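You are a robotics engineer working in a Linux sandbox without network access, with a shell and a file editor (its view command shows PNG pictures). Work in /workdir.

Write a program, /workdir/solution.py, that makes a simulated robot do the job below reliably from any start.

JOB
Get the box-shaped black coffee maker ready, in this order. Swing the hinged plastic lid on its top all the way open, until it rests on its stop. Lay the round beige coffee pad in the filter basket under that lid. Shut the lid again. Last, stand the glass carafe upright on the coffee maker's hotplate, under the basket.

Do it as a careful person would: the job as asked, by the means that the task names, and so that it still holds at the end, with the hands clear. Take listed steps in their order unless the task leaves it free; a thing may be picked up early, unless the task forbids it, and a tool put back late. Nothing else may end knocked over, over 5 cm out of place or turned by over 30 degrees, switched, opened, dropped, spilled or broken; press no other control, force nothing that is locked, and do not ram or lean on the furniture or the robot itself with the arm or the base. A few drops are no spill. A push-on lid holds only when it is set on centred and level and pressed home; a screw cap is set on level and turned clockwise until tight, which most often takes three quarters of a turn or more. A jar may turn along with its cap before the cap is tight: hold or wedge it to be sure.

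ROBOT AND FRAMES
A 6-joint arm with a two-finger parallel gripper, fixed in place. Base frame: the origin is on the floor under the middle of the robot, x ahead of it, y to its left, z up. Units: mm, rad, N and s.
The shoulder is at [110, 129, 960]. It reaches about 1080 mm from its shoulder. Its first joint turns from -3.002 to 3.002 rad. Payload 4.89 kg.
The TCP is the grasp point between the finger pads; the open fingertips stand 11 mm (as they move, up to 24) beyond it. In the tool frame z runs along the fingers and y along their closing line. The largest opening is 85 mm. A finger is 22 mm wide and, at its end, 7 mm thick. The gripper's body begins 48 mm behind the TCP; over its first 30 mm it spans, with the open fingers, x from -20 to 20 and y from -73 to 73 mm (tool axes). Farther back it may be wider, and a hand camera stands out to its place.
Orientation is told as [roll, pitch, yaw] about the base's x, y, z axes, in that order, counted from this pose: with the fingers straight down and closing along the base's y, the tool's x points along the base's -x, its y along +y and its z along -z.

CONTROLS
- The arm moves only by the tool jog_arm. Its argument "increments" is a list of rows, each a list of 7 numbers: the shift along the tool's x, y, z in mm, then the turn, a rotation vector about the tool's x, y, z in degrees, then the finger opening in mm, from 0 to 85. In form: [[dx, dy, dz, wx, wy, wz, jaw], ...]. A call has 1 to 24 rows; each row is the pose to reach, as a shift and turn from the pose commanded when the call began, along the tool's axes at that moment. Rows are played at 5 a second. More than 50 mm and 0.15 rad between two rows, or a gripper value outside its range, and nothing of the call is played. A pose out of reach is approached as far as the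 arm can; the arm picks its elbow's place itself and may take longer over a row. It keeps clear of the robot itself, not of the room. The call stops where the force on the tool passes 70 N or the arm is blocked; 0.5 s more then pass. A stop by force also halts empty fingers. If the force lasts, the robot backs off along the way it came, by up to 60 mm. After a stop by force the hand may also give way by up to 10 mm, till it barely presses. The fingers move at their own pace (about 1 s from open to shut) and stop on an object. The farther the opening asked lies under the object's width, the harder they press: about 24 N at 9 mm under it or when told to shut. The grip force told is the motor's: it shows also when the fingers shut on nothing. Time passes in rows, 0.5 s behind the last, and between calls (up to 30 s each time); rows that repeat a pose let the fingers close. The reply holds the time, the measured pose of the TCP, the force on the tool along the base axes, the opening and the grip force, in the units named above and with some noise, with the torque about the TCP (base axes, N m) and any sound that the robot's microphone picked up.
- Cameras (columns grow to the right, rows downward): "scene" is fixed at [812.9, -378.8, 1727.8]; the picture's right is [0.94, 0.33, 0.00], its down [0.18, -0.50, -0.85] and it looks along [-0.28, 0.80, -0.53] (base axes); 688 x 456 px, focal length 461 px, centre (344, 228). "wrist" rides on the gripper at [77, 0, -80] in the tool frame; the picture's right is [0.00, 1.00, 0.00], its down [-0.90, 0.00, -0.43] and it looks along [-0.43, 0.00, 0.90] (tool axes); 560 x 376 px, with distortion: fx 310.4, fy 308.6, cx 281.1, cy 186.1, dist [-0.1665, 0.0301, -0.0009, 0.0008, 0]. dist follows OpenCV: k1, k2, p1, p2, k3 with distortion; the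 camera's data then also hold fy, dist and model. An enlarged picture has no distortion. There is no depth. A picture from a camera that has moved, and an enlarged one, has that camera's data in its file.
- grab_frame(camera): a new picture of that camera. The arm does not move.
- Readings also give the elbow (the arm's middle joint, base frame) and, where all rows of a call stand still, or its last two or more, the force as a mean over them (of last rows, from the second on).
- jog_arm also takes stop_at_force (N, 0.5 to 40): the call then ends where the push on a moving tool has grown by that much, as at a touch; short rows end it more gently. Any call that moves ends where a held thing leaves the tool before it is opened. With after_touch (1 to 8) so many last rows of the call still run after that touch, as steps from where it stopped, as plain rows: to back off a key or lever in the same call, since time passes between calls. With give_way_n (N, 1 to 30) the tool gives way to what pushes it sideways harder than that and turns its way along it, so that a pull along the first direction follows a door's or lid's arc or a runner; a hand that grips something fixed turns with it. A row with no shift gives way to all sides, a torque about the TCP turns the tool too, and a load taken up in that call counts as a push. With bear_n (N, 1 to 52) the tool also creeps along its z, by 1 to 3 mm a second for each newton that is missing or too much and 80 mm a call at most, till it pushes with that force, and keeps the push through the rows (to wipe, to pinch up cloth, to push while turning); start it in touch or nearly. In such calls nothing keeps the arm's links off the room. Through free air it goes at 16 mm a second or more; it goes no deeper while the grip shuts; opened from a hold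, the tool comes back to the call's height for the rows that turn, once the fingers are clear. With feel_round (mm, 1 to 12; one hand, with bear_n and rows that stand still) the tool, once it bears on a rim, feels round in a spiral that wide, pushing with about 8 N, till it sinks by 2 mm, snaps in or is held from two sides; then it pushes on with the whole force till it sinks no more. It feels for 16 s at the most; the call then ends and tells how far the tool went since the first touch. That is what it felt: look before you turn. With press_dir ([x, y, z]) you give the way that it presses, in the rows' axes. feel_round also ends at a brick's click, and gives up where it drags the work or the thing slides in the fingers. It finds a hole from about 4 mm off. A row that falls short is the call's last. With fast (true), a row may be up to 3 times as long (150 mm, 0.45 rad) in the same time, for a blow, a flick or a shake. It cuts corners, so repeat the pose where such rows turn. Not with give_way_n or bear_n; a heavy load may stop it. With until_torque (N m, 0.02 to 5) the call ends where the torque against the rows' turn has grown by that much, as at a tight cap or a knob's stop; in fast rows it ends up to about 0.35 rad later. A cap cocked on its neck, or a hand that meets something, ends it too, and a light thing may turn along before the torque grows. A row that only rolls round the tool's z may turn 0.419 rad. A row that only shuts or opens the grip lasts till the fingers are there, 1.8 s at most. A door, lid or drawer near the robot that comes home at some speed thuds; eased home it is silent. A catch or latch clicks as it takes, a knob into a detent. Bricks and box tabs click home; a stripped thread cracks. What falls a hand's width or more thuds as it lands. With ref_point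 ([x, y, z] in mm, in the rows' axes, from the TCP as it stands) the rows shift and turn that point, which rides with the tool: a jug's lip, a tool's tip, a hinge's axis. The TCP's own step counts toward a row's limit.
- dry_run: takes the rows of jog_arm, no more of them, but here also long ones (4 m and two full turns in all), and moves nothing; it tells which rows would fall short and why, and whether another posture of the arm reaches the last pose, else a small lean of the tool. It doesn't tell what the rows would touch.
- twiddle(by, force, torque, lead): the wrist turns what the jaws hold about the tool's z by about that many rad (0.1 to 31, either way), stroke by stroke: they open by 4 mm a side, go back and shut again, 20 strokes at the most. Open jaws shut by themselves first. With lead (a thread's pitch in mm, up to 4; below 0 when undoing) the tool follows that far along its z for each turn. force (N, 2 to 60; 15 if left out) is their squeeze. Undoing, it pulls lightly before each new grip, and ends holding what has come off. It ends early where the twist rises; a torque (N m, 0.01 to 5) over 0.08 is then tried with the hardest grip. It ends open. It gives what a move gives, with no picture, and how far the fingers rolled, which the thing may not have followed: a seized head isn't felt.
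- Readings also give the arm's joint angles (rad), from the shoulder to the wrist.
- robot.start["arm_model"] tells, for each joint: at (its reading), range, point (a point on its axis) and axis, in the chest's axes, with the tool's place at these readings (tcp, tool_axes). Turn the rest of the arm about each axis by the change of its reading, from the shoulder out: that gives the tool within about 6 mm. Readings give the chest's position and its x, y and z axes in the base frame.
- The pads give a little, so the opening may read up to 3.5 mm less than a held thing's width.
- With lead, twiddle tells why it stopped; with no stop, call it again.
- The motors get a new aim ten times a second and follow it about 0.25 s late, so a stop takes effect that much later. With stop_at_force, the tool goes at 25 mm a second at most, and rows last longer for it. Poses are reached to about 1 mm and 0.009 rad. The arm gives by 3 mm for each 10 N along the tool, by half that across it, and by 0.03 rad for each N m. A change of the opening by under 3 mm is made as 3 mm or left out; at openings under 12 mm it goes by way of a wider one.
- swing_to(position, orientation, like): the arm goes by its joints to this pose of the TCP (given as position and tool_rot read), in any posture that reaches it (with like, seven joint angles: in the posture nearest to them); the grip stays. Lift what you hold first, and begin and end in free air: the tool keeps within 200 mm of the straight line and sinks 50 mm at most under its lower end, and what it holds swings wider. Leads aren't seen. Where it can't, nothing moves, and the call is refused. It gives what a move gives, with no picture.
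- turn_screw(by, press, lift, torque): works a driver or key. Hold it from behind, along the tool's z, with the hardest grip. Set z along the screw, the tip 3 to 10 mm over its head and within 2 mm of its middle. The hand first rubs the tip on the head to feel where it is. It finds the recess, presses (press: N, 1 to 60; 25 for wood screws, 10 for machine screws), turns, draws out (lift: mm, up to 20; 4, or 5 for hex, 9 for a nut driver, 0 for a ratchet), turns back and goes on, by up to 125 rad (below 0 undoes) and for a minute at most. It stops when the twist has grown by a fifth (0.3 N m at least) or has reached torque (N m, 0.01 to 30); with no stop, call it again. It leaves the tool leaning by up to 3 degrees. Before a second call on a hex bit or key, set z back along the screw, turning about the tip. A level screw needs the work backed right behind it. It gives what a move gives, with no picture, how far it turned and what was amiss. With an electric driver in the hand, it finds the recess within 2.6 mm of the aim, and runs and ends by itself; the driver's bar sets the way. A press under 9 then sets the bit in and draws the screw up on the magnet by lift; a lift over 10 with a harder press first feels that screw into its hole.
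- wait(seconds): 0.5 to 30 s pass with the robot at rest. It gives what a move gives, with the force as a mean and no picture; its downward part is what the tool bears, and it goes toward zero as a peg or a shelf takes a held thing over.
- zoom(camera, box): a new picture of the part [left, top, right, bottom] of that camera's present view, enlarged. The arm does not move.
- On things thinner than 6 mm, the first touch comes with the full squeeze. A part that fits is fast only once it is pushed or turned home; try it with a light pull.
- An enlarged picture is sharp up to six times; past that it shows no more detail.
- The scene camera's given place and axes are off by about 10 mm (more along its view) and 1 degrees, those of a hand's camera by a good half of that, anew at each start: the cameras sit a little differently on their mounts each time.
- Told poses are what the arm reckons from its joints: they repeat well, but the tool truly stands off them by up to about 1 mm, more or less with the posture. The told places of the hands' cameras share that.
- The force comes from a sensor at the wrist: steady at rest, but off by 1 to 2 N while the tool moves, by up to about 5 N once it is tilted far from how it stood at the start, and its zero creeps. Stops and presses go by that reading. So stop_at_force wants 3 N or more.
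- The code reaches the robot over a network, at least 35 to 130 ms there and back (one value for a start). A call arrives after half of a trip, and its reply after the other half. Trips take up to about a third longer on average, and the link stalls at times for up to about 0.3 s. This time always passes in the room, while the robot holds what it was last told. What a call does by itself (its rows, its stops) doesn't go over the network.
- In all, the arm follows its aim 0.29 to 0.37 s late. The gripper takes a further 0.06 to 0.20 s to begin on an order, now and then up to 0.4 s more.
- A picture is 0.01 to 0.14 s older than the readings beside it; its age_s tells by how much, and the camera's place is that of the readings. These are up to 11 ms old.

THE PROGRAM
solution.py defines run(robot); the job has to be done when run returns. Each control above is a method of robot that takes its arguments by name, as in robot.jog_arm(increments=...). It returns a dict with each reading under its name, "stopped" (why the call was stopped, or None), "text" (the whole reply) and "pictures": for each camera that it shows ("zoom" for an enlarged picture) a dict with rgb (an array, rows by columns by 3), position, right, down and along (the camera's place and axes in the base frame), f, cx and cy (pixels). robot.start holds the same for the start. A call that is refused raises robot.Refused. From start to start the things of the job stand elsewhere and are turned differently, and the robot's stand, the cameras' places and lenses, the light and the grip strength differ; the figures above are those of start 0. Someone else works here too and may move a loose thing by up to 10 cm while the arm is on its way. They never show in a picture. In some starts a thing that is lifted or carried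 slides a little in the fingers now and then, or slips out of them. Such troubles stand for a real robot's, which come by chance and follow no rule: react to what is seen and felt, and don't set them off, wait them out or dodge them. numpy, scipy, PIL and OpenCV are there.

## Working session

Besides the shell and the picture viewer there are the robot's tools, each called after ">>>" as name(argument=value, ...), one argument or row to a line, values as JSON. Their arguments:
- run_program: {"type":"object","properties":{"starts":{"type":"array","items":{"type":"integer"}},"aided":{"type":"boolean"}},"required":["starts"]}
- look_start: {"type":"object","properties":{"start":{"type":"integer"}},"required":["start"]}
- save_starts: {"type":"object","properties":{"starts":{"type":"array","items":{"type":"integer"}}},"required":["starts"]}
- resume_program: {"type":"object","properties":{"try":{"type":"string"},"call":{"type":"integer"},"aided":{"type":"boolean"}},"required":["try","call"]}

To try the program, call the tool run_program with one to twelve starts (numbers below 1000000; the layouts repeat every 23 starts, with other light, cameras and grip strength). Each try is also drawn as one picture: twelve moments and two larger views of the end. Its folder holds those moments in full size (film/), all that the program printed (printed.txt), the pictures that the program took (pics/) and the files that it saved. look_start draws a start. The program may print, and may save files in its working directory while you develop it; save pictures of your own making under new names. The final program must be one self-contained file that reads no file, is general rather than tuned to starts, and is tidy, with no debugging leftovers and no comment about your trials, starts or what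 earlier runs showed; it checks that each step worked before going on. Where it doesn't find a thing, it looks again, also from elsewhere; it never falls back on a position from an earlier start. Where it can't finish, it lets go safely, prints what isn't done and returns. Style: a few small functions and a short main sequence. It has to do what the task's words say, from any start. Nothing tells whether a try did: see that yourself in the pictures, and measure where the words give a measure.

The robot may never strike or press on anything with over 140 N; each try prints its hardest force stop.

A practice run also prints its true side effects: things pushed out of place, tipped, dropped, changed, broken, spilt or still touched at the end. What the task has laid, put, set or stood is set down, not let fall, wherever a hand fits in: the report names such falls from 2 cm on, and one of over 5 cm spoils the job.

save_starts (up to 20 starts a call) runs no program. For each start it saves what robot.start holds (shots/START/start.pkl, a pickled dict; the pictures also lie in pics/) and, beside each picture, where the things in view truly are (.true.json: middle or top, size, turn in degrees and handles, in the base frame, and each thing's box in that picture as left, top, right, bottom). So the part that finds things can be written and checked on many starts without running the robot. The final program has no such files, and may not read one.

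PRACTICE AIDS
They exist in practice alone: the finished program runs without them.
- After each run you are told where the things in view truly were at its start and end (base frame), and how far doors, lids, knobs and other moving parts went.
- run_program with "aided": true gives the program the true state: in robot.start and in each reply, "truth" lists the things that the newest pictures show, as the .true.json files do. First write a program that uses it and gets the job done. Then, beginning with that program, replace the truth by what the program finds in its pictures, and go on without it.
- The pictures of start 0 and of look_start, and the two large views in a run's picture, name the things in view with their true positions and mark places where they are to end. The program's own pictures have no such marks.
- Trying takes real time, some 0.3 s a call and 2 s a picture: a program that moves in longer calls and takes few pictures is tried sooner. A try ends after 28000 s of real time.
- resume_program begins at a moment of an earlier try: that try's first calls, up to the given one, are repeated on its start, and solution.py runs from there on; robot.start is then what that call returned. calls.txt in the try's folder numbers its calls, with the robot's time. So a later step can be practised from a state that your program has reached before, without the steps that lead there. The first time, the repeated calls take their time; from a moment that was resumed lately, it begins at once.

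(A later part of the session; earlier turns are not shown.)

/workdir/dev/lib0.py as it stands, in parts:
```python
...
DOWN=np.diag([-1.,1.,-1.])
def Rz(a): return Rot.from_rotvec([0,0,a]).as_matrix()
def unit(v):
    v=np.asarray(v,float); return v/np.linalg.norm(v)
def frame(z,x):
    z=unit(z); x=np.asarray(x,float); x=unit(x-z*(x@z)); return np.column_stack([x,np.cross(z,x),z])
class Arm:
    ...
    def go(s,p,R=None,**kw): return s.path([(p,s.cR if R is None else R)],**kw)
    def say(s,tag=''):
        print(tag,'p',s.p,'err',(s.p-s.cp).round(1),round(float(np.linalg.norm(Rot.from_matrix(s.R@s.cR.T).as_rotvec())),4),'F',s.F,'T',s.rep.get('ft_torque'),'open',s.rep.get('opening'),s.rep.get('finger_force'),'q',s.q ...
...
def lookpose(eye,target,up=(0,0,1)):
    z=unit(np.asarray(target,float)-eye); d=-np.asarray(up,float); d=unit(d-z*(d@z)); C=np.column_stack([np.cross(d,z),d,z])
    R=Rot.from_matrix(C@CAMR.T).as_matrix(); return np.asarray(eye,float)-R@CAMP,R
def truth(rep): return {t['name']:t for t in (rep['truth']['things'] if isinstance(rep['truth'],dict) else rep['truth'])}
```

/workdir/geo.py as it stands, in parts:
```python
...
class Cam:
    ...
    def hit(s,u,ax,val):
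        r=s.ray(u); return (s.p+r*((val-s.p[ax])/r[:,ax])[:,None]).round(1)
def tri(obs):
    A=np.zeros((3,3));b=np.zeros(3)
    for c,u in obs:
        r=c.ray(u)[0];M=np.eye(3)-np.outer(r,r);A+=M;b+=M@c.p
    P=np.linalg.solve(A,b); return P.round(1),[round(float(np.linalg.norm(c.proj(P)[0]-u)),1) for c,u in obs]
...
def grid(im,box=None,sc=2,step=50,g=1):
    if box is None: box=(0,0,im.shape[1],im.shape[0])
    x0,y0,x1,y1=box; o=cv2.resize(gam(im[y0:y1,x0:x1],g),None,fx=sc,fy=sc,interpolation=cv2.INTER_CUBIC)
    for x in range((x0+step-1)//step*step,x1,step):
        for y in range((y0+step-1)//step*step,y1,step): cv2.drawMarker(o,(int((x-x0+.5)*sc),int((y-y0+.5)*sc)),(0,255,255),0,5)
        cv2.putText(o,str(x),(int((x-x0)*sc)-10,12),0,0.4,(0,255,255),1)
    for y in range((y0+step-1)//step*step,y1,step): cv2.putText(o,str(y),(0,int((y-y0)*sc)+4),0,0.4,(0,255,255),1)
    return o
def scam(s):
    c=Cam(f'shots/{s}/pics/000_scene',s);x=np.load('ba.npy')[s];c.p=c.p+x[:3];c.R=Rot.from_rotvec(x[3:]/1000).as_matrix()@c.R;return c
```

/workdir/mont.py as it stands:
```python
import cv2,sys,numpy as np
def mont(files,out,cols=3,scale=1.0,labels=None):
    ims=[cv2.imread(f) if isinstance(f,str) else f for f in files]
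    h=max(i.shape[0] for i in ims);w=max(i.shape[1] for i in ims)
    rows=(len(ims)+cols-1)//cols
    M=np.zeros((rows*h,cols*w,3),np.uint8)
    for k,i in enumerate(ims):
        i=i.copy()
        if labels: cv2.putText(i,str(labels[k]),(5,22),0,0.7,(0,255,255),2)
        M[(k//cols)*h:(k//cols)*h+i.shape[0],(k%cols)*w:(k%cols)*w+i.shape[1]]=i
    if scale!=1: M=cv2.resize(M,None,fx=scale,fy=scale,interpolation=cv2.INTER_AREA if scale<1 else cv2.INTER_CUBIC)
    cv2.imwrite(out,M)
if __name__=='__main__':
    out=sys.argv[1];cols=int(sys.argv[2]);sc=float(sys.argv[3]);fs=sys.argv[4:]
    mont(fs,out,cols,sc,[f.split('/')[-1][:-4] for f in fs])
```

View /workdir/v/a.png

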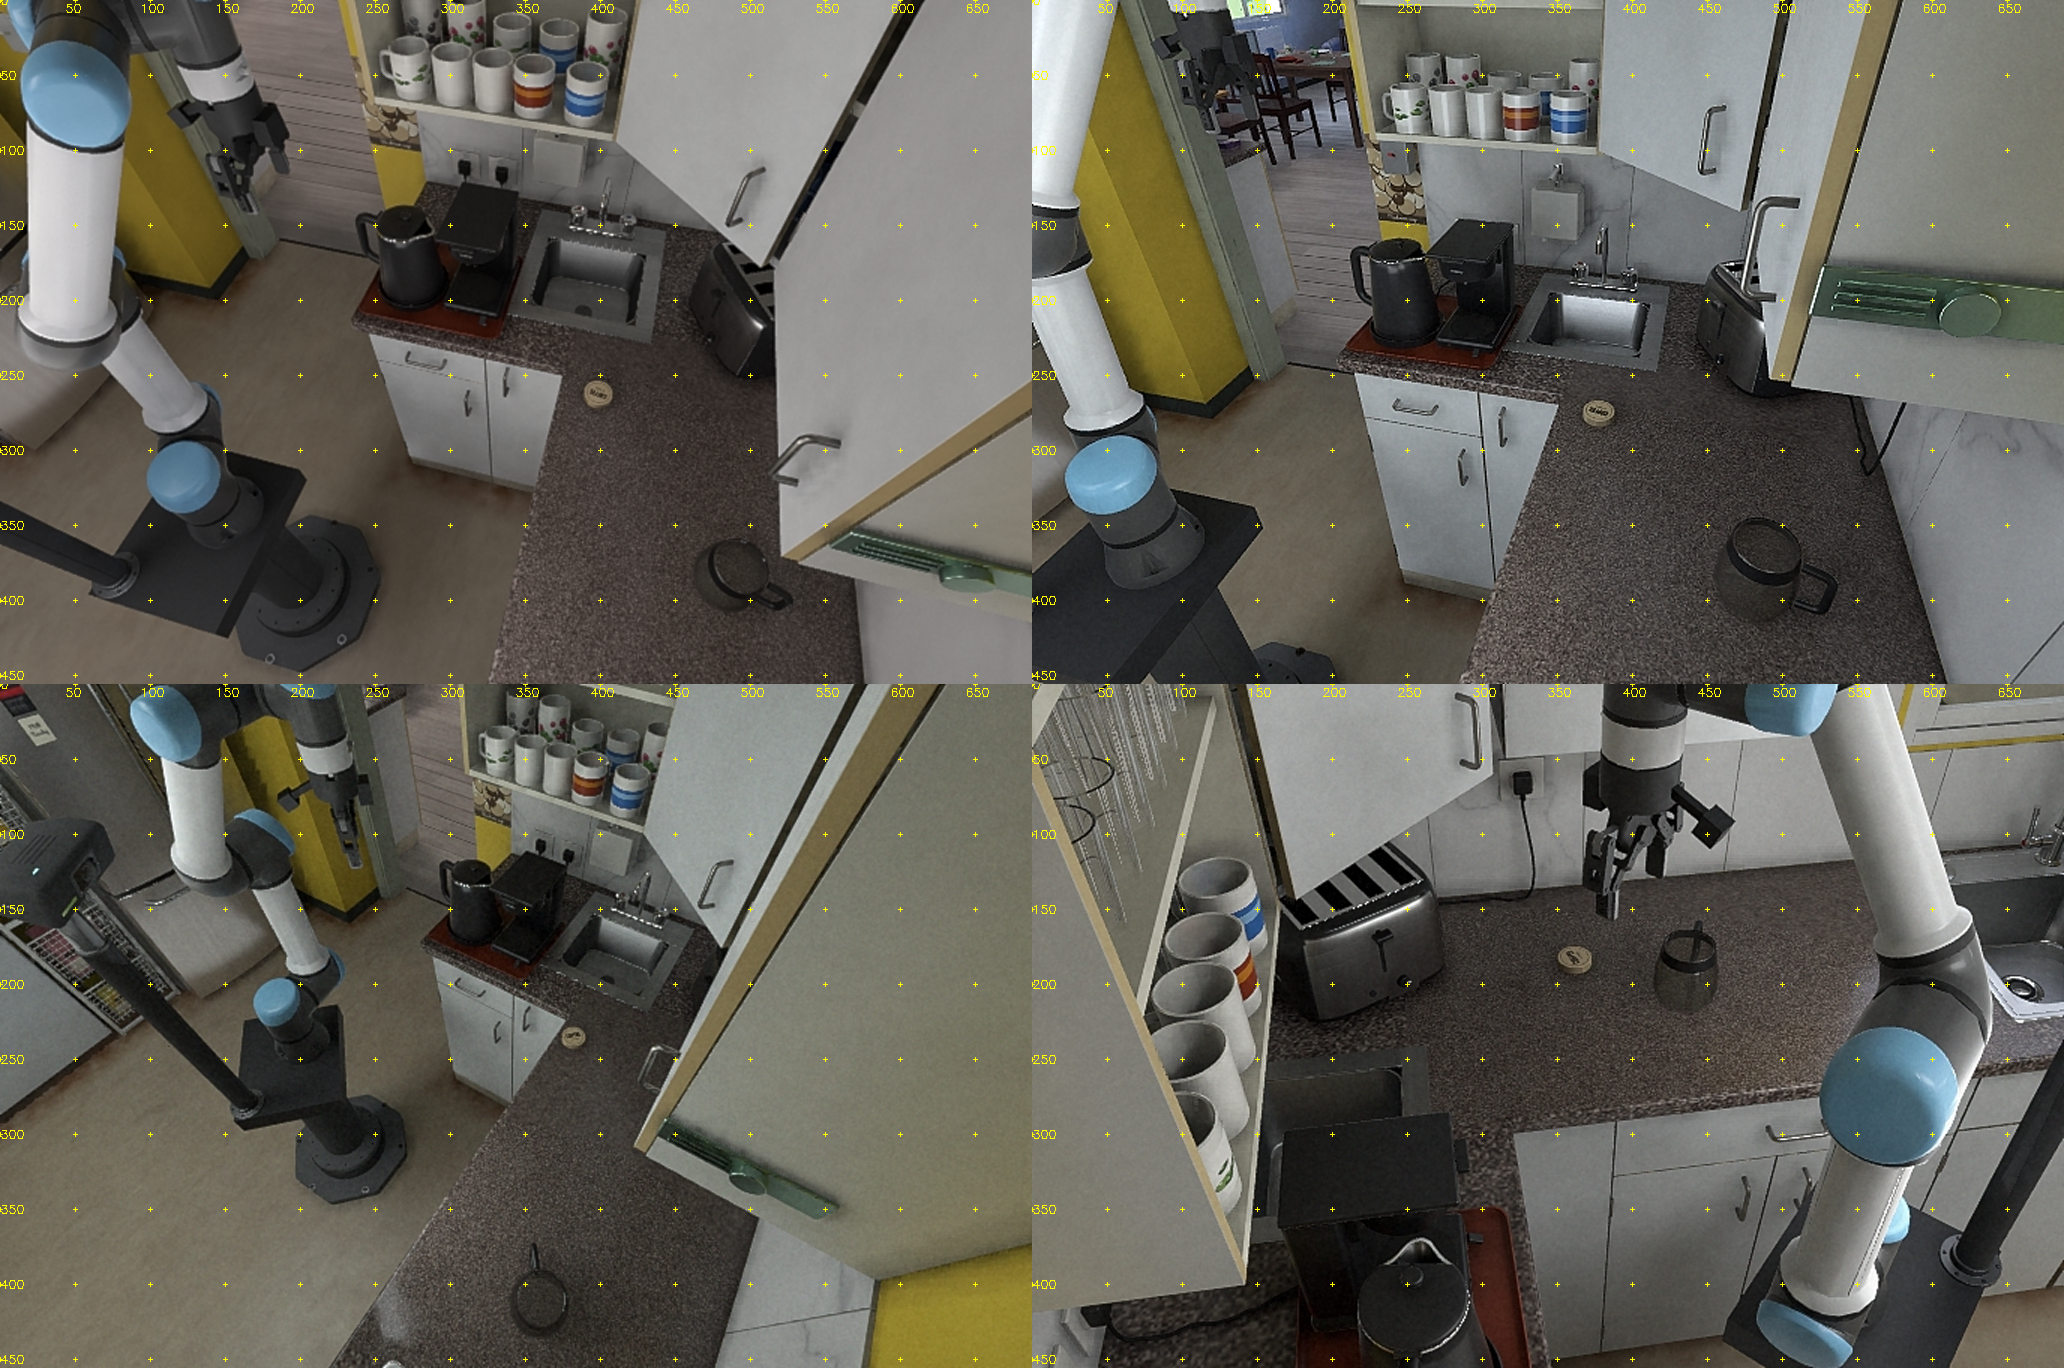

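```bash
cd /workdir; cat > t.py <<'E'
from geo import *
C={s:scam(s) for s in (1,24,5,22)};O={1:(0,0),24:(1032,0),5:(0,684),22:(1032,684)}
U=lambda s,u:(np.array(u)-O[s]+.5)/1.5-.5
def T(n,d): print(n,tri([(C[s],U(s,u)) for s,u in d.items()]))
T('A',{1:(616,141),24:(1600,153),5:(644,832),22:(1293,897)})
T('B',{1:(761,265),24:(1742,210),5:(723,946),22:(1492,774)})
T('C',{1:(782,556),24:(1771,378),5:(634,1144)})
T('D',{1:(372,103),24:(1372,141),5:(468,776),22:(1244,1284)})
T('E',{1:(562,375),24:(1558,403),5:(567,1015),22:(1513,1134)})
T('F',{1:(353,322),24:(1340,360),5:(422,942)})
T('handle bot',{1:(772,478),24:(1745,292),5:(640,1082)})
T('faucet top',{1:(608,178),24:(1603,224),5:(645,872)})
T('kettle knob',{1:(405,214),24:(1404,246),5:(471,867),22:(1412,1277)})
T('kettle spout',{1:(436,222),24:(1432,256),22:(1422,1240)})
def Hh(n,s,us,z): print(n,[C[s].hit(U(s,u),2,z)[0][:2].round().tolist() for u in us])
Hh('wall',24,[(1945,682),(1853,398)],910)
Hh('edge',24,[(1462,680),(1558,403)],910)
Hh('toaster',22,[(1315,1020),(1443,975)],910);Hh('toaster',24,[(1697,345),(1758,395)],910)
Hh('toaster top',22,[(1308,930),(1428,878),(1398,843)],1100)
Hh('pillar',5,[(352,920),(310,912),(205,997),(280,945),(112,1035),(0,1115)],0)
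Hh('sink2',22,[(2015,1020),(1990,968)],910)
Hh('sink1',1,[(515,318),(652,342),(665,230),(535,305),(640,326)],912)
Hh('tray',1,[(360,308),(503,338)],920)
w=[Cam('runs/003_start0/pics/'+n,0) for n in ('001_zoom','005_zoom','009_zoom','012_zoom')]
x=np.load('ba.npy')[0];c=w[0];c.p=c.p+x[:3];c.R=Rot.from_rotvec(x[3:]/1000).as_matrix()@c.R
from mont import mont
mont([grid(w[0].im,(250,50,530,420),sc=2.4,g=.55,step=20),grid(w[1].im,(150,0,430,300),sc=2.8,g=.55,step=20),grid(w[2].im,(150,0,430,300),sc=2.8,g=.55,step=20),grid(w[3].im,(130,0,420,280),sc=2.8,g=.55,step=20)],'v/a.png',2)
E
python3 t.py
```

```text
A (array([ 270. ,  100.8, 1350.7]), [0.3, 1.2, 0.5, 1.4])
B (array([ 544.2, -170.9, 1352. ]), [0.6, 0.8, 0.2, 0.6])
C (array([ 556.7, -641.3, 1373.1]), [1.2, 0.4, 1.1])
D (array([-252.8,  119.5, 1334. ]), [0.6, 1.1, 0.8, 1.6])
E (array([ 247.7, -156.1,  891. ]), [1.5, 1.6, 2.3, 0.7])
F (array([-285.7, -139.6,  896.7]), [0.9, 0.7, 1.0])
handle bot (array([ 526.8, -579.4, 1426. ]), [1.2, 0.9, 1.0])
faucet top (array([ 255.1,  294.1, 1113.5]), [1.2, 0.5, 0.9])
kettle knob (array([-155. ,   -7.9, 1152.5]), [2.1, 4.2, 2.3, 2.9])
kettle spout (array([ -86.7,   -9.2, 1134.2]), [4.6, 3.3, 6.2])
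wall [[868.0, -611.0], [852.0, -21.0]]
edge [[258.0, -760.0], [252.0, -186.0]]
toaster [[534.0, 153.0], [623.0, -75.0]]
toaster [[525.0, 102.0], [658.0, -59.0]]
toaster top [[540.0, 134.0], [659.0, -64.0], [776.0, -17.0]]
pillar [[-1433.0, 444.0], [-1698.0, 362.0], [-1681.0, -413.0], [-1639.0, 67.0], [-1867.0, -816.0], [-1885.0, -1336.0]]
sink2 [[364.0, -1058.0], [503.0, -1083.0]]
sink1 [[106.0, -38.0], [445.0, -25.0], [438.0, 381.0], [144.0, 16.0], [411.0, 17.0]]
tray [[-273.0, -114.0], [95.0, -112.0]]
```

View /workdir/v/a.png

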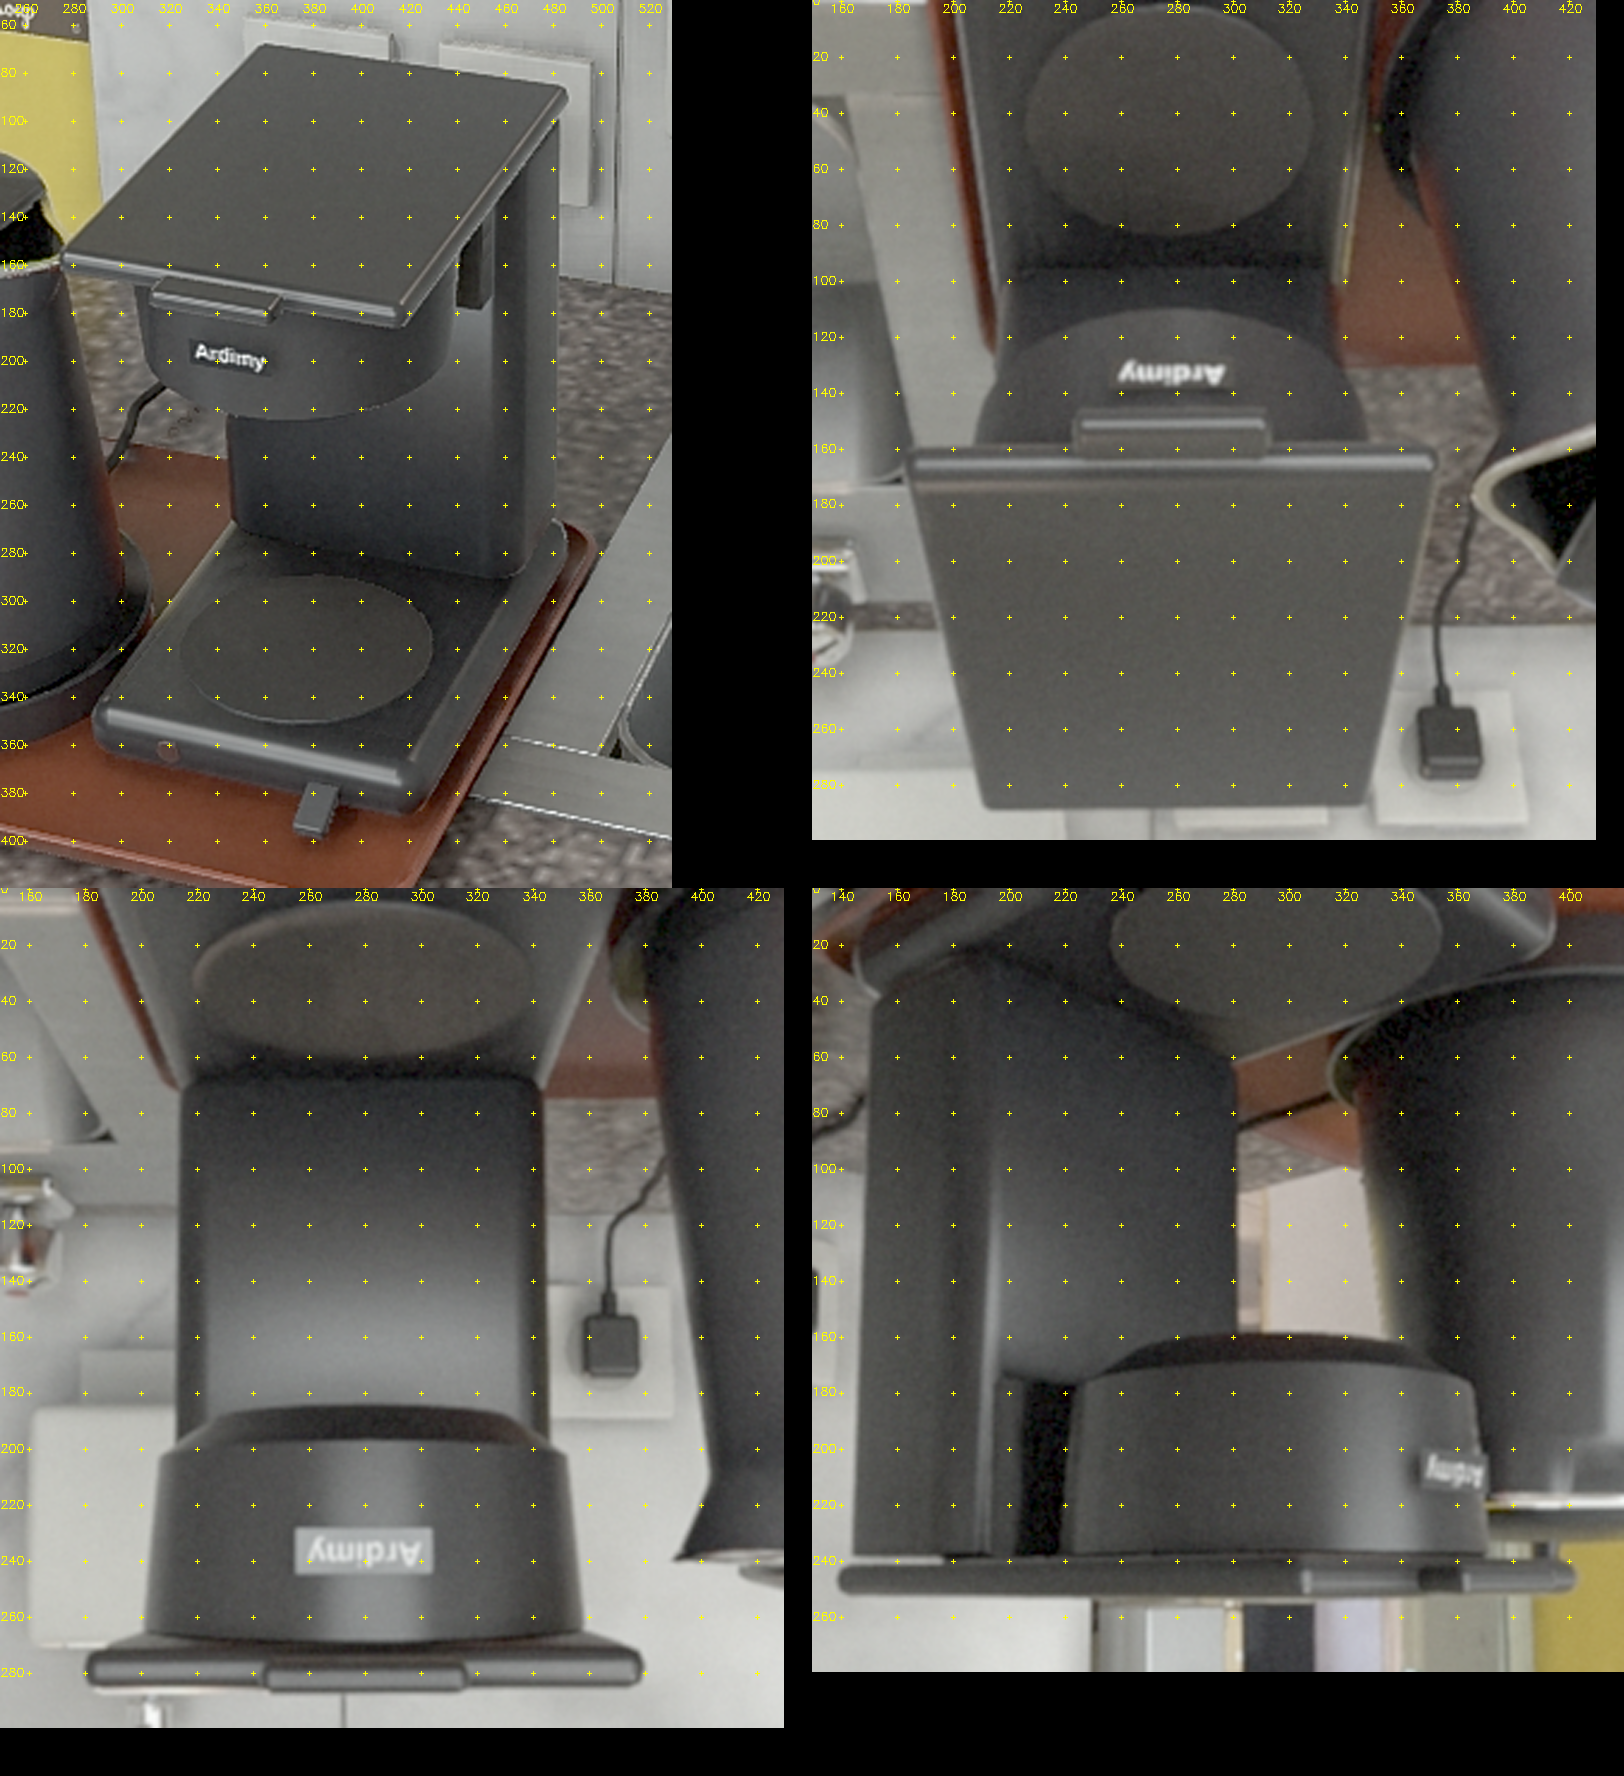

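```bash
cd /workdir; cat > t.py <<'E'
from geo import *
w=[Cam('runs/003_start0/pics/'+n,0) for n in ('001_zoom','005_zoom','009_zoom','012_zoom')]
x=np.load('ba.npy')[0];c=w[0];c.p=c.p+x[:3];c.R=Rot.from_rotvec(x[3:]/1000).as_matrix()@c.R
O=[((0,0),(250,50),2.4),((812,0),(150,0),2.8),((0,888),(150,0),2.8),((812,888),(130,0),2.8)]
U=lambda k,u:(np.array(u)-O[k][0]+.5)/O[k][2]-.5+O[k][1]
def Hh(n,k,us,ax,v): print(n,k,[w[k].hit(U(k,u),ax,v)[0].tolist() for u in us])
Hh('lidtop',0,[(260,42),(570,88),(410,310),(58,254)],2,1155)
Hh('lid',1,[(903,456),(1438,458),(1366,805),(983,808)],2,1154)
Hh('tab',1,[(1074,412),(1271,412),(1074,455),(1271,455)],2,1153)
Hh('plate',0,[(180,650),(433,645),(315,574),(290,723)],2,948)
Hh('plate',1,[(1025,120),(1314,120),(1170,3),(1170,236)],2,948)
Hh('plate',2,[(194,975),(535,975),(365,900),(365,1058)],2,948)
Hh('lidfront',2,[(86,1668),(644,1668),(180,1650),(180,1686)],1,-64)
Hh('tab',2,[(264,1678),(468,1678),(365,1665),(365,1691)],1,-78)
Hh('basket',2,[(146,1630),(584,1630),(159,1455),(568,1455),(212,1422),(515,1422)],1,-8)
Hh('basket',2,[(365,1642),(365,1440),(365,1405),(296,1528),(433,1573)],1,-58)
Hh('col',2,[(180,1090),(545,1090),(365,1077)],1,72)
Hh('lidside',3,[(838,1580),(1305,1580),(1000,1566),(1000,1594)],0,64)
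Hh('base',0,[(92,715),(420,775),(570,535)],2,942)
E
python3 t.py
```

```text
lidtop 0 [[-71.8, 141.4, 1155.0], [69.1, 140.1, 1155.0], [71.1, -60.2, 1155.0], [-70.5, -62.6, 1155.0]]
lid 1 [[70.7, -66.6, 1154.0], [-65.8, -64.9, 1154.0], [-65.8, 137.8, 1154.0], [72.3, 139.2, 1154.0]]
tab 1 [[26.2, -82.6, 1153.0], [-22.5, -82.3, 1153.0], [27.2, -65.4, 1153.0], [-23.2, -65.1, 1153.0]]
plate 0 [[-49.3, -21.3, 948.0], [50.5, 17.1, 948.0], [-16.5, 50.7, 948.0], [13.8, -53.7, 948.0]]
plate 1 [[57.0, -2.9, 948.0], [-48.7, -2.4, 948.0], [3.5, -52.9, 948.0], [4.6, 55.4, 948.0]]
plate 2 [[53.6, -7.6, 948.0], [-49.8, -7.8, 948.0], [1.4, -53.0, 948.0], [2.2, 58.6, 948.0]]
lidfront 2 [[68.8, -64.0, 1150.1], [-67.1, -64.0, 1149.7], [45.9, -64.0, 1145.7], [45.8, -64.0, 1154.3]]
tab 2 [[24.2, -78.0, 1150.9], [-23.3, -78.0, 1150.8], [0.7, -78.0, 1147.9], [0.7, -78.0, 1153.9]]
basket 2 [[64.2, -8.0, 1144.5], [-61.7, -8.0, 1144.2], [61.4, -8.0, 1094.1], [-57.8, -8.0, 1093.9], [46.1, -8.0, 1084.4], [-42.5, -8.0, 1084.2]]
basket 2 [[0.8, -58.0, 1144.1], [1.0, -58.0, 1093.7], [1.0, -58.0, 1084.8], [18.2, -58.0, 1115.9], [-16.1, -58.0, 1127.0]]
col 2 [[69.8, 72.0, 954.9], [-63.4, 72.0, 954.7], [2.3, 72.0, 949.9]]
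lidside 3 [[64.0, 147.6, 1152.0], [64.0, -58.5, 1151.0], [64.0, 57.9, 1147.5], [64.0, 57.5, 1155.7]]
base 0 [[-68.8, -68.0, 942.0], [73.1, -61.4, 942.0], [76.9, 125.4, 942.0]]
```

```bash
cd /workdir; cat > dev/kin.py <<'E'
BASE=np.array([60.,0,960]); UPPER,FORE,SIDE,WRIST,HAND=425.,392.,134.,100.,242.
def ik(p,R):
    z=R[:,2]; W=p-HAND*z-BASE; rho=np.hypot(W[0],W[1])
    q1=np.arctan2(W[1],W[0])-np.arcsin(SIDE/rho); u=np.array([np.cos(q1),np.sin(q1),0]); n=np.array([-u[1],u[0],0])
    q5=np.arccos(z@n); w=unit(np.cross(z,n)); V=W-WRIST*w; a,b=V@u,V[2]
    c=(a*a+b*b-UPPER**2-FORE**2)/(2*UPPER*FORE)
    q3=np.arccos(np.clip(c,-1,1)); q2=np.arctan2(a,b)-np.arctan2(FORE*np.sin(q3),UPPER+FORE*np.cos(q3))
    q4=q2+q3-np.arctan2(-w[2],w@u); q6=np.arctan2(w@R[:,1],-w@R[:,0])
    return np.array([q1,q2,q3,q4,q5,q6])
E
cat > t.py <<'E'
exec(open('dev/lib0.py').read());exec(open('dev/kin.py').read())
for s in (0,1,2,13,21,30):
    d=pickle.load(open(f'shots/{s}/start.pkl','rb'))
    print(ik(np.array(d['position']),Rot.from_euler('xyz',d['tool_rot']).as_matrix()@DOWN).round(3),d['joint angles'])
print(ik(np.array([391.6, 358.1, 1365.4]),Rot.from_euler('xyz',[0.002, -0.49, 1.567]).as_matrix()@DOWN).round(3),[0.302, -0.133, 0.0, 1.222, 1.244, 1.103, -1.229])
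E
python3 t.py
cat > dev/e2.py <<'E'
def run(robot):
    a=Arm(robot); T=truth(robot.start)
    H=np.array(T['coffee maker hotplate']['top']); H[2]=0
    RM=Rz(np.radians(T['coffee maker hotplate']['yaw']))
    M=lambda *v: H+RM@np.array(v,float)
    def ori(head,pitch):
        h,p=np.radians([head,pitch]); z=RM@[np.cos(h)*np.cos(p),np.sin(h)*np.cos(p),-np.sin(p)]
        return frame(z,[0,0,-1])
    def zoomat(P,half=60):
        c=robot.start['pictures']['scene']; d=P-c['position']; u=c['f']*(d@c['right'])/(d@c['along'])+c['cx']; v=c['f']*(d@c['down'])/(d@c['along'])+c['cy']
        return robot.zoom(camera='scene',box=[int(u-1.5*half),int(v-half),int(u+1.5*half),int(v+half)])
    R=ori(90,15)
    a.go(M(0,-200,1200),R,jaw=0); a.say(); robot.grab_frame(camera='wrist'); zoomat(a.p-80*R[:,2],70)
    tipoff=24*R[:,2]-11*R[:,0]
    a.go(M(0,-120,1135)-tipoff); a.say()
    a.go(M(0,-69,1135)-tipoff,stop_at_force=6); a.say(); zoomat(a.p,40)
    for al in list(range(0,12,2))+list(range(15,80,8))+list(range(80,92,2)):
        t=np.radians(al); r=209; d=10
        rep=a.go(M(0,140-r*np.cos(t)-d*np.sin(t),1158+r*np.sin(t)-d*np.cos(t))-tipoff,stop_at_force=25)
        rep=robot.grab_frame(camera='scene') if al in(4,10,31,63,80,84,88) else rep
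        print(al,a.F,(RM.T@(a.p+tipoff-H)).round(1),truth(rep).get('coffee maker lid',{}).get('now'),[l for l in a.rep['text'].split('\n') if 'sound' in l or 'hear' in l])
        if a.rep['stopped']: break
    zoomat(a.p,50)
    a.go(a.cp-RM@[0,150,0],hold=5); rep=zoomat(M(0,100,1280),55); print(truth(rep)['coffee maker lid'])
    p,R=lookpose(M(0,-150,1420),M(0,20,1170),up=(0,0,-1))
    a.go(p,R,jaw=85); robot.grab_frame(camera='wrist'); rep=robot.zoom(camera='wrist',box=[160,66,400,306]); print(truth(rep)['coffee maker lid'])
    print(rep['truth'])
E
cat dev/lib0.py dev/kin.py dev/e2.py > solution.py
```

```text
[-0.37  -0.009  0.554  0.545  1.571 -0.372] [-0.37, -0.009, 0.0, 0.555, 0.546, 1.571, -0.372]
[0.622 0.055 0.488 0.544 1.571 0.622] [0.621, 0.056, 0.0, 0.489, 0.543, 1.571, 0.621]
[ 0.21  -0.302  1.599  1.298  1.571  0.21 ] [0.209, -0.302, 0.0, 1.6, 1.299, 1.571, 0.209]
[ 0.154 -0.023  1.371  1.348  1.571  0.154] [0.155, -0.023, 0.0, 1.37, 1.347, 1.571, 0.155]
[-0.332  0.097  0.319  0.416  1.571 -0.332] [-0.332, 0.096, 0.0, 0.319, 0.417, 1.571, -0.332]
[1.296 0.166 0.35  0.519 1.572 1.296] [1.295, 0.164, 0.0, 0.353, 0.52, 1.573, 1.297]
[ 0.303 -0.133  1.221  1.246  1.105 -1.227] [0.302, -0.133, 0.0, 1.222, 1.244, 1.103, -1.229]
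```

>>> run_program(
  starts=[0],
  aided=true,
)

```text
start 0: the program ran to its end; ended at 42 s after 39 calls; force stops 0; side effects: none; picture: runs/004_start0/film.png
truly, at the start (base frame, mm): coffee maker lid middle [392.0, 668.0, 1152.0], turned to -0.0 degrees (shut 0.0, open 88.0); coffee pad middle [711.0, 399.0, 918.0], turned -24.0 degrees; coffee carafe middle [914.0, 310.0, 966.0], turned -160.0 degrees; coffee maker hotplate top [392.0, 632.0, 948.0], turned 0.0 degrees
truly, at the end (base frame, mm): coffee maker lid middle [392.0, 754.0, 1261.0], turned to 83.0 degrees (shut 0.0, open 88.0); coffee pad middle [711.0, 399.0, 918.0], turned -24.0 degrees; filter basket top [392.0, 635.0, 1089.0], turned 0.0 degrees; coffee carafe middle [914.0, 310.0, 966.0], turned -160.0 degrees; coffee maker hotplate top [392.0, 632.0, 947.0], turned 0.0 degrees; mug middle [392.0, 809.0, 1399.0], turned 110.0 degrees; mug middle [309.0, 809.0, 1399.0], turned 100.0 degrees; mug middle [485.0, 808.0, 1399.0], turned 68.0 degrees; kettle lid middle [219.0, 627.0, 1130.0], turned to -0.0 degrees (shut 0.0, open 82.0); mug middle [207.0, 795.0, 1399.0], turned 180.0 degrees; mug middle [590.0, 808.0, 1399.0], turned 68.0 degrees; mug middle [403.0, 949.0, 1403.0], turned 80.0 degrees; mug middle [303.0, 949.0, 1421.0], turned 80.0 degrees; coffee maker middle [392.0, 669.0, 1030.0], turned 0.0 degrees; mug middle [503.0, 949.0, 1403.0], turned 80.0 degrees; kettle middle [192.0, 632.0, 1029.0], turned 172.0 degrees
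truly, parts that move: coffee maker lid turns from 0 (shut) to 88 (open) degrees: -0 at the start, -0 to 83 on the way, 83 at the end; kettle lid turns from 0 (shut) to 82 (open) degrees: -0 at the start, -0 to -0 on the way, -0 at the end; coffee maker power switch turns from 0 (shut) to 50 (open) degrees: -0 at the start, -0 to -0 on the way, -0 at the end; tea cupboard teaspoon drawer slides from 0 (shut) to 400 (open) mm: 0 at the start, 0 to 0 on the way, 0 at the end; hand soap dispenser pump slides from 0 (shut) to 15 (open) mm: -0 at the start, -0 to -0 on the way, -0 at the end
, 754.0, 1261.0], 'handles': [[392.0, 741.0, 1371.0]], 'moves': 'turns', 'axis': [-1.0, 0.0, 0.0], 'pivot': [392.0, 772.0, 1158.0], 'now': 83.0, 'shut_open': [0.0, 88.0]}
[{'name': 'coffee maker lid', 'centre': [392.0, 754.0, 1261.0], 'handles': [[392.0, 741.0, 1371.0]], 'moves': 'turns', 'axis': [-1.0, 0.0, 0.0], 'pivot': [392.0, 772.0, 1158.0], 'now': 83.0, 'shut_open': [0.0, 88.0]}, {'name': 'coffee pad', 'centre': [711.0, 399.0, 918.0], 'size': [64.0, 62.0, 16.0], 'yaw': -24.0, 'tilt': 0, 'foot_top_z': [910.0, 926.0]}, {'name': 'filter basket', 'top': [392.0, 635.0, 1089.0], 'size': [72.0, 72.0], 'yaw': 0.0}, {'name': 'coffee carafe', 'centre': [914.0, 310.0, 966.0], 'size': [157.0, 110.0, 112.0], 'yaw': -160.0, 'tilt': 0, 'foot_top_z': [910.0, 1022.0]}, {'name': 'coffee maker hotplate', 'top': [392.0, 632.0, 947.0], 'size': [100.0, 100.0], 'yaw': 0.0}, {'name': 'mug', 'centre': [392.0, 809.0, 1399.0], 'size': [109.0, 76.0, 92.0], 'yaw': 110.0, 'tilt': 0, 'foot_top_z': [1353.0, 1445.0]}, {'name': 'mug', 'centre': [309.0, 809.0, 1399.0], 'size': [109.0, 76.0, 92.0], 'yaw': 100.0, 'tilt': 0, 'foot_top_z': [1353.0, 1445.0]}, {'name': 'mug', 'centre': [485.0, 808.0, 1399.0], 'size': [109.0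, 76.0, 92.0], 'yaw': 68.0, 'tilt': 0, 'foot_top_z': [1353.0, 1445.0]}, {'name': 'kettle lid', 'centre': [219.0, 627.0, 1130.0], 'handles': [[236.0, 626.0, 1153.0]], 'moves': 'turns', 'axis': [-0.14, -0.99, 0.0], 'pivot': [162.0, 636.0, 1130.0], 'now': -0.0, 'shut_open': [0.0, 82.0]}, {'name': 'mug', 'centre': [207.0, 795.0, 1399.0], 'size': [109.0, 76.0, 92.0], 'yaw': 180.0, 'tilt': 0, 'foot_top_z': [1353.0, 1445.0]}, {'name': 'mug', 'centre': [590.0, 808.0, 1399.0], 'size': [109.0, 76.0, 92.0], 'yaw': 68.0, 'tilt': 0, 'foot_top_z': [1353.0, 1445.0]}, {'name': 'mug', 'centre': [403.0, 949.0, 1403.0], 'size': [109.0, 76.0, 100.0], 'yaw': 80.0, 'tilt': 0, 'foot_top_z': [1353.0, 1453.0]}, {'name': 'mug', 'centre': [303.0, 949.0, 1421.0], 'size': [109.0, 76.0, 135.0], 'yaw': 80.0, 'tilt': 0, 'foot_top_z': [1353.0, 1488.0]}, {'name': 'coffee maker', 'centre': [392.0, 669.0, 1030.0], 'size': [150.0, 208.0, 230.0], 'yaw': 0.0, 'tilt': 0, 'foot_top_z': [915.0, 1145.0]}, {'name': 'mug', 'centre': [503.0, 949.0, 1403.0], 'size': [109.0, 76.0, 100.0], 'yaw': 80.0, 'tilt': 0, 'foot_top_z': [1353.0, 1453.0]}, {'name': 'kettle', 'centre': [192.0, 632.0, 1029.0], 'size': [219.0, 156.0, 196.0], 'yaw': 172.0, 'tilt': 0, 'foot_top_z': [931.0, 1127.0], 'handles': [[99.0, 645.0, 1044.0]]}]
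```

```bash
cd /workdir; cut -c1-220 runs/004_start0/printed.txt | head -32;  python3 mont.py v/a.png 3 1 $(ls runs/004_start0/pics/*{zoom,wrist}.png | grep -v 000_|sort)
```

```text
 p [ 391.7  432.2 1199.3] err [-0.3  0.2 -0.7] 0.005 F [ 2.4 -0.3 -4.2] T [0.64, 0.12, 0.28] open 0.0 18.2 q [ 0.18 -0.17  0.    2.2   2.62  0.32 -0.96] t 4.2
 p [ 391.3  486.3 1130.8] err [-0.7  0.3  0.2] 0.0048 F [ 2.1 -1.4 -3.8] T [0.62, 0.11, 0.25] open 0.0 18.0 q [ 0.32  0.1   0.    2.22  3.18  0.41 -0.67] t 5.5
 p [ 391.9  536.9 1130.4] err [-0.1 -0.1 -0.2] 0.0048 F [ 2.3 -0.9 -3.5] T [0.56, 0.11, 0.27] open 0.0 17.8 q [ 0.44  0.21  0.    2.11  3.32  0.5  -0.51] t 8.3
0 [ 1.9 -1.1 -6.1] [   0.   -69.4 1147.9] 0.4 []
2 [ 1.7 -1.6 -5.5] [-1.000e-01 -6.930e+01  1.155e+03] 2.3 []
4 [ 1.2 -1.  -6. ] [-1.0000e-01 -6.9300e+01  1.1627e+03] 4.3 []
6 [ 2.6 -0.3 -5.2] [-1.00e-01 -6.91e+01  1.17e+03] 6.2 []
8 [ 1.8 -0.6 -5.8] [-1.000e-01 -6.890e+01  1.177e+03] 8.0 []
10 [ 1.2 -0.6 -5.3] [ 3.0000e-01 -6.7700e+01  1.1849e+03] 10.0 []
15 [ 2.4 -0.6 -5.4] [ 1.0000e-01 -6.5000e+01  1.2022e+03] 14.6 []
23 [ 2.  -0.3 -5. ] [-2.0000e-01 -5.6700e+01  1.2308e+03] 22.6 []
31 [ 2.6 -0.4 -5.8] [ 2.0000e-01 -4.4200e+01  1.2569e+03] 30.5 []
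39 [ 2.6 -2.2 -5.3] [ 2.0000e-01 -2.9100e+01  1.2821e+03] 38.5 []
47 [ 2.4 -1.1 -5. ] [ 1.0000e-01 -1.0300e+01  1.3044e+03] 46.5 []
55 [ 2.4 -1.2 -5.8] [3.0000e-01 1.1200e+01 1.3233e+03] 54.4 []
63 [ 2.3 -0.5 -5. ] [   0.    35.9 1339.6] 62.4 []
71 [ 0.9 -1.8 -5.9] [   0.    62.1 1352. ] 70.4 []
79 [ 2.6 -2.4 -3.8] [-1.0000e-01  8.9700e+01  1.3612e+03] 78.5 []
80 [ 2.1 -1.3 -4. ] [2.0000e-01 9.3400e+01 1.3625e+03] 79.5 []
82 [ 1.8 -2.1 -4.9] [1.0000e-01 1.0090e+02 1.3637e+03] 81.8 []
84 [ 2.7 -7.8 -5.2] [5.0000e-01 1.0540e+02 1.3653e+03] 82.9 []
86 [ -1.  -28.6  -5.2] [6.0000e-01 1.0580e+02 1.3661e+03] 83.0 []
STOP stopped in row 1: the force on the tool changed by as much as was asked; the commanded pose now lies on the row's line, as far along as the tool got [ 392.6  711.6 1361.9] [ 1.3 -9.4 -4.5]
88 [ 1.3 -9.4 -4.5] [6.0000e-01 1.0560e+02 1.3663e+03] 83.0 []
{'name': 'coffee maker lid', 'centre': [392.0, 754.0, 1261.0], 'handles': [[392.0, 741.0, 1371.0]], 'moves': 'turns', 'axis': [-1.0, 0.0, 0.0], 'pivot': [392.0, 772.0, 1158.0], 'now': 83.0, 'shut_open': [0.0, 88.0]}
{'name': 'coffee maker lid', 'centre': [392.0, 754.0, 1261.0], 'handles': [[392.0, 741.0, 1371.0]], 'moves': 'turns', 'axis': [-1.0, 0.0, 0.0], 'pivot': [392.0, 772.0, 1158.0], 'now': 83.0, 'shut_open': [0.0, 88.0]}
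[{'name': 'coffee maker lid', 'centre': [392.0, 754.0, 1261.0], 'handles': [[392.0, 741.0, 1371.0]], 'moves': 'turns', 'axis': [-1.0, 0.0, 0.0], 'pivot': [392.0, 772.0, 1158.0], 'now': 83.0, 'shut_open': [0.0, 88.0]}, {'
```

View /workdir/v/a.png

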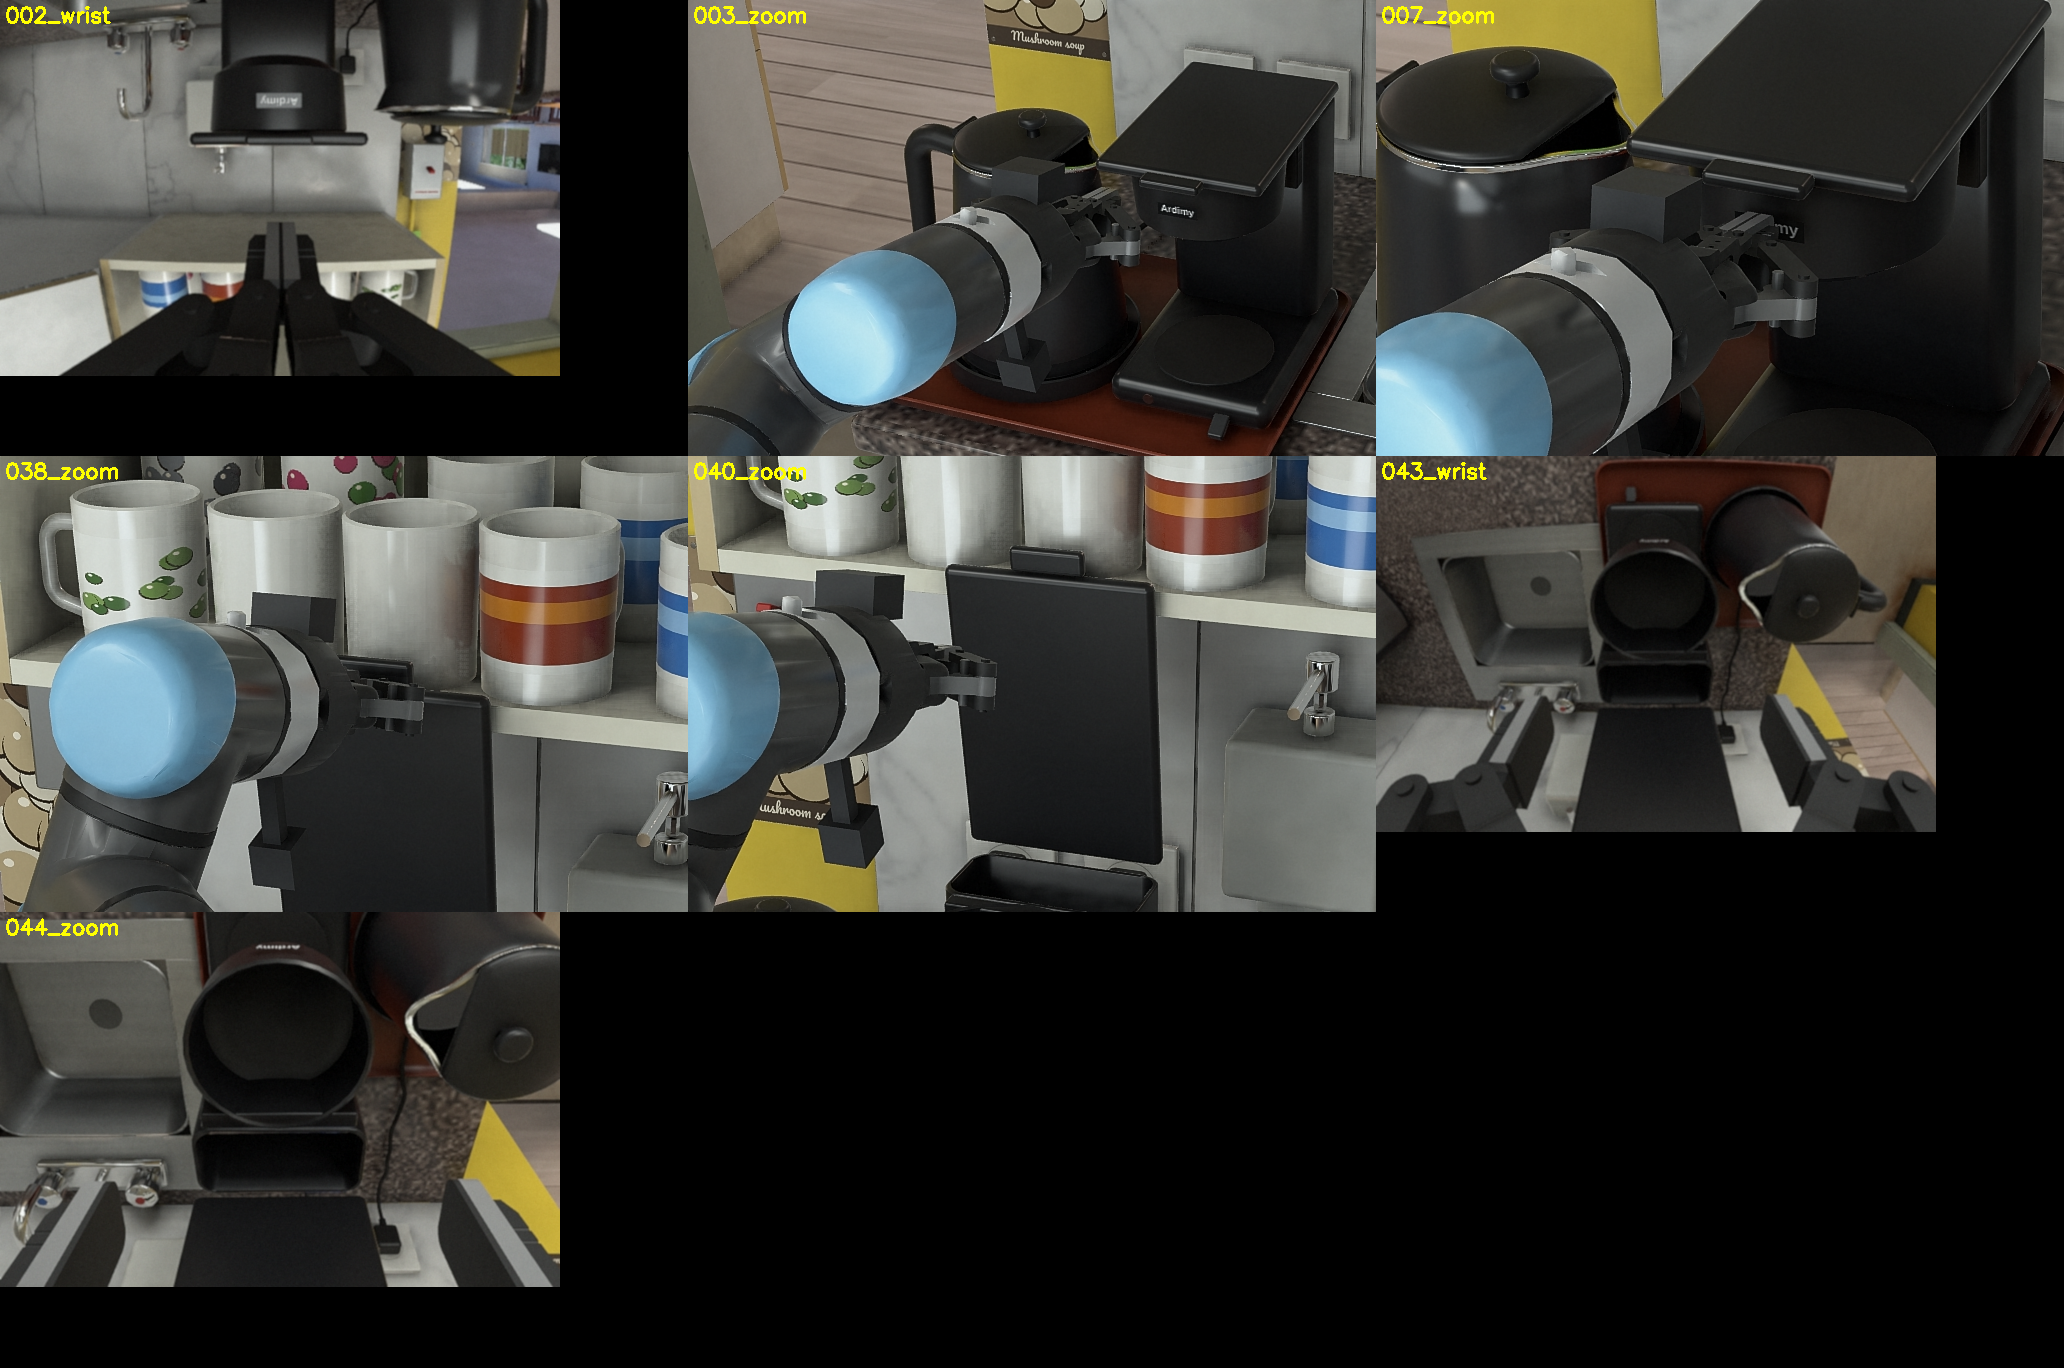

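```bash
cd /workdir; tail -7 runs/004_start0/calls.txt; cat >> dev/lib0.py <<'E'
SC=dict(position=np.array([812.9,-378.8,1727.8]),right=np.array([0.9428,0.3333,0]),down=np.array([0.1753,-0.4958,-0.8505]),along=np.array([-0.2835,0.8019,-0.5259]),f=460.6,cx=344,cy=228)
H0=np.array([392.,632,0])
M=lambda *v: H0+np.array(v,float)
def ori(head,pitch):
    h,p=np.radians([head,pitch]); z=[np.cos(h)*np.cos(p),np.sin(h)*np.cos(p),-np.sin(p)]
    return frame(z,[-np.cos(h)*np.sin(p),-np.sin(h)*np.sin(p),-np.cos(p)])
def zoomat(robot,P,half=60,c=SC):
    d=P-c['position']; u=c['f']*(d@c['right'])/(d@c['along'])+c['cx']; v=c['f']*(d@c['down'])/(d@c['along'])+c['cy']
    return robot.zoom(camera='scene',box=[int(u-1.5*half),int(v-half),int(u+1.5*half),int(v+half)])
def tsay(rep,*names):
    T=truth(rep)
    for n in names:
        t=T.get(n,{}); print('   ',n,{k:t[k] for k in ('centre','top','now','yaw','tilt') if k in t})
np.set_printoptions(suppress=True)
E
cat > dev/e3.py <<'E'
def run(robot):
    a=Arm(robot)
    R=ori(0,90)
    a.go(M(0,-120,1260),R,jaw=30); a.go(M(0,-58,1200)); robot.grab_frame(camera='wrist'); a.go(M(0,-58,1140),stop_at_force=8); a.go(a.cp,hold=4); a.say('pre')
    a.go(a.cp,jaw=0,hold=6); a.say('grip'); zoomat(robot,M(0,-60,1050),70)
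    for k in range(1,10):
        a.go(M(0,-58-2*k,1140),hold=2,stop_at_force=35); a.say(k)
        if k in (3,6,9): tsay(zoomat(robot,M(0,-60,960),35),'coffee maker','coffee maker hotplate','coffee maker power switch','coffee maker lid')
        if a.rep['stopped']: break
    a.go(a.cp,jaw=30,hold=5); a.say('rel'); a.go(a.cp+[0,0,80]); a.go(M(0,-200,1250))
    tsay(zoomat(robot,M(0,-60,960),35),'coffee maker','coffee maker hotplate','coffee maker power switch','coffee maker lid')
    p,R=lookpose(M(170,-230,1020),M(35,-100,920),up=(0,0,-1))
    a.go(M(120,-250,1200),R,jaw=85);a.go(p,R); robot.grab_frame(camera='wrist'); robot.zoom(camera='wrist',box=[180,86,380,286])
E
cat dev/lib0.py dev/kin.py dev/e3.py > solution.py
```

```text
33 35.8 s grab_frame
34 35.9 s zoom
35 38.4 s jog_arm
36 38.4 s zoom
37 41.4 s jog_arm
38 41.5 s grab_frame
39 41.5 s zoom
```

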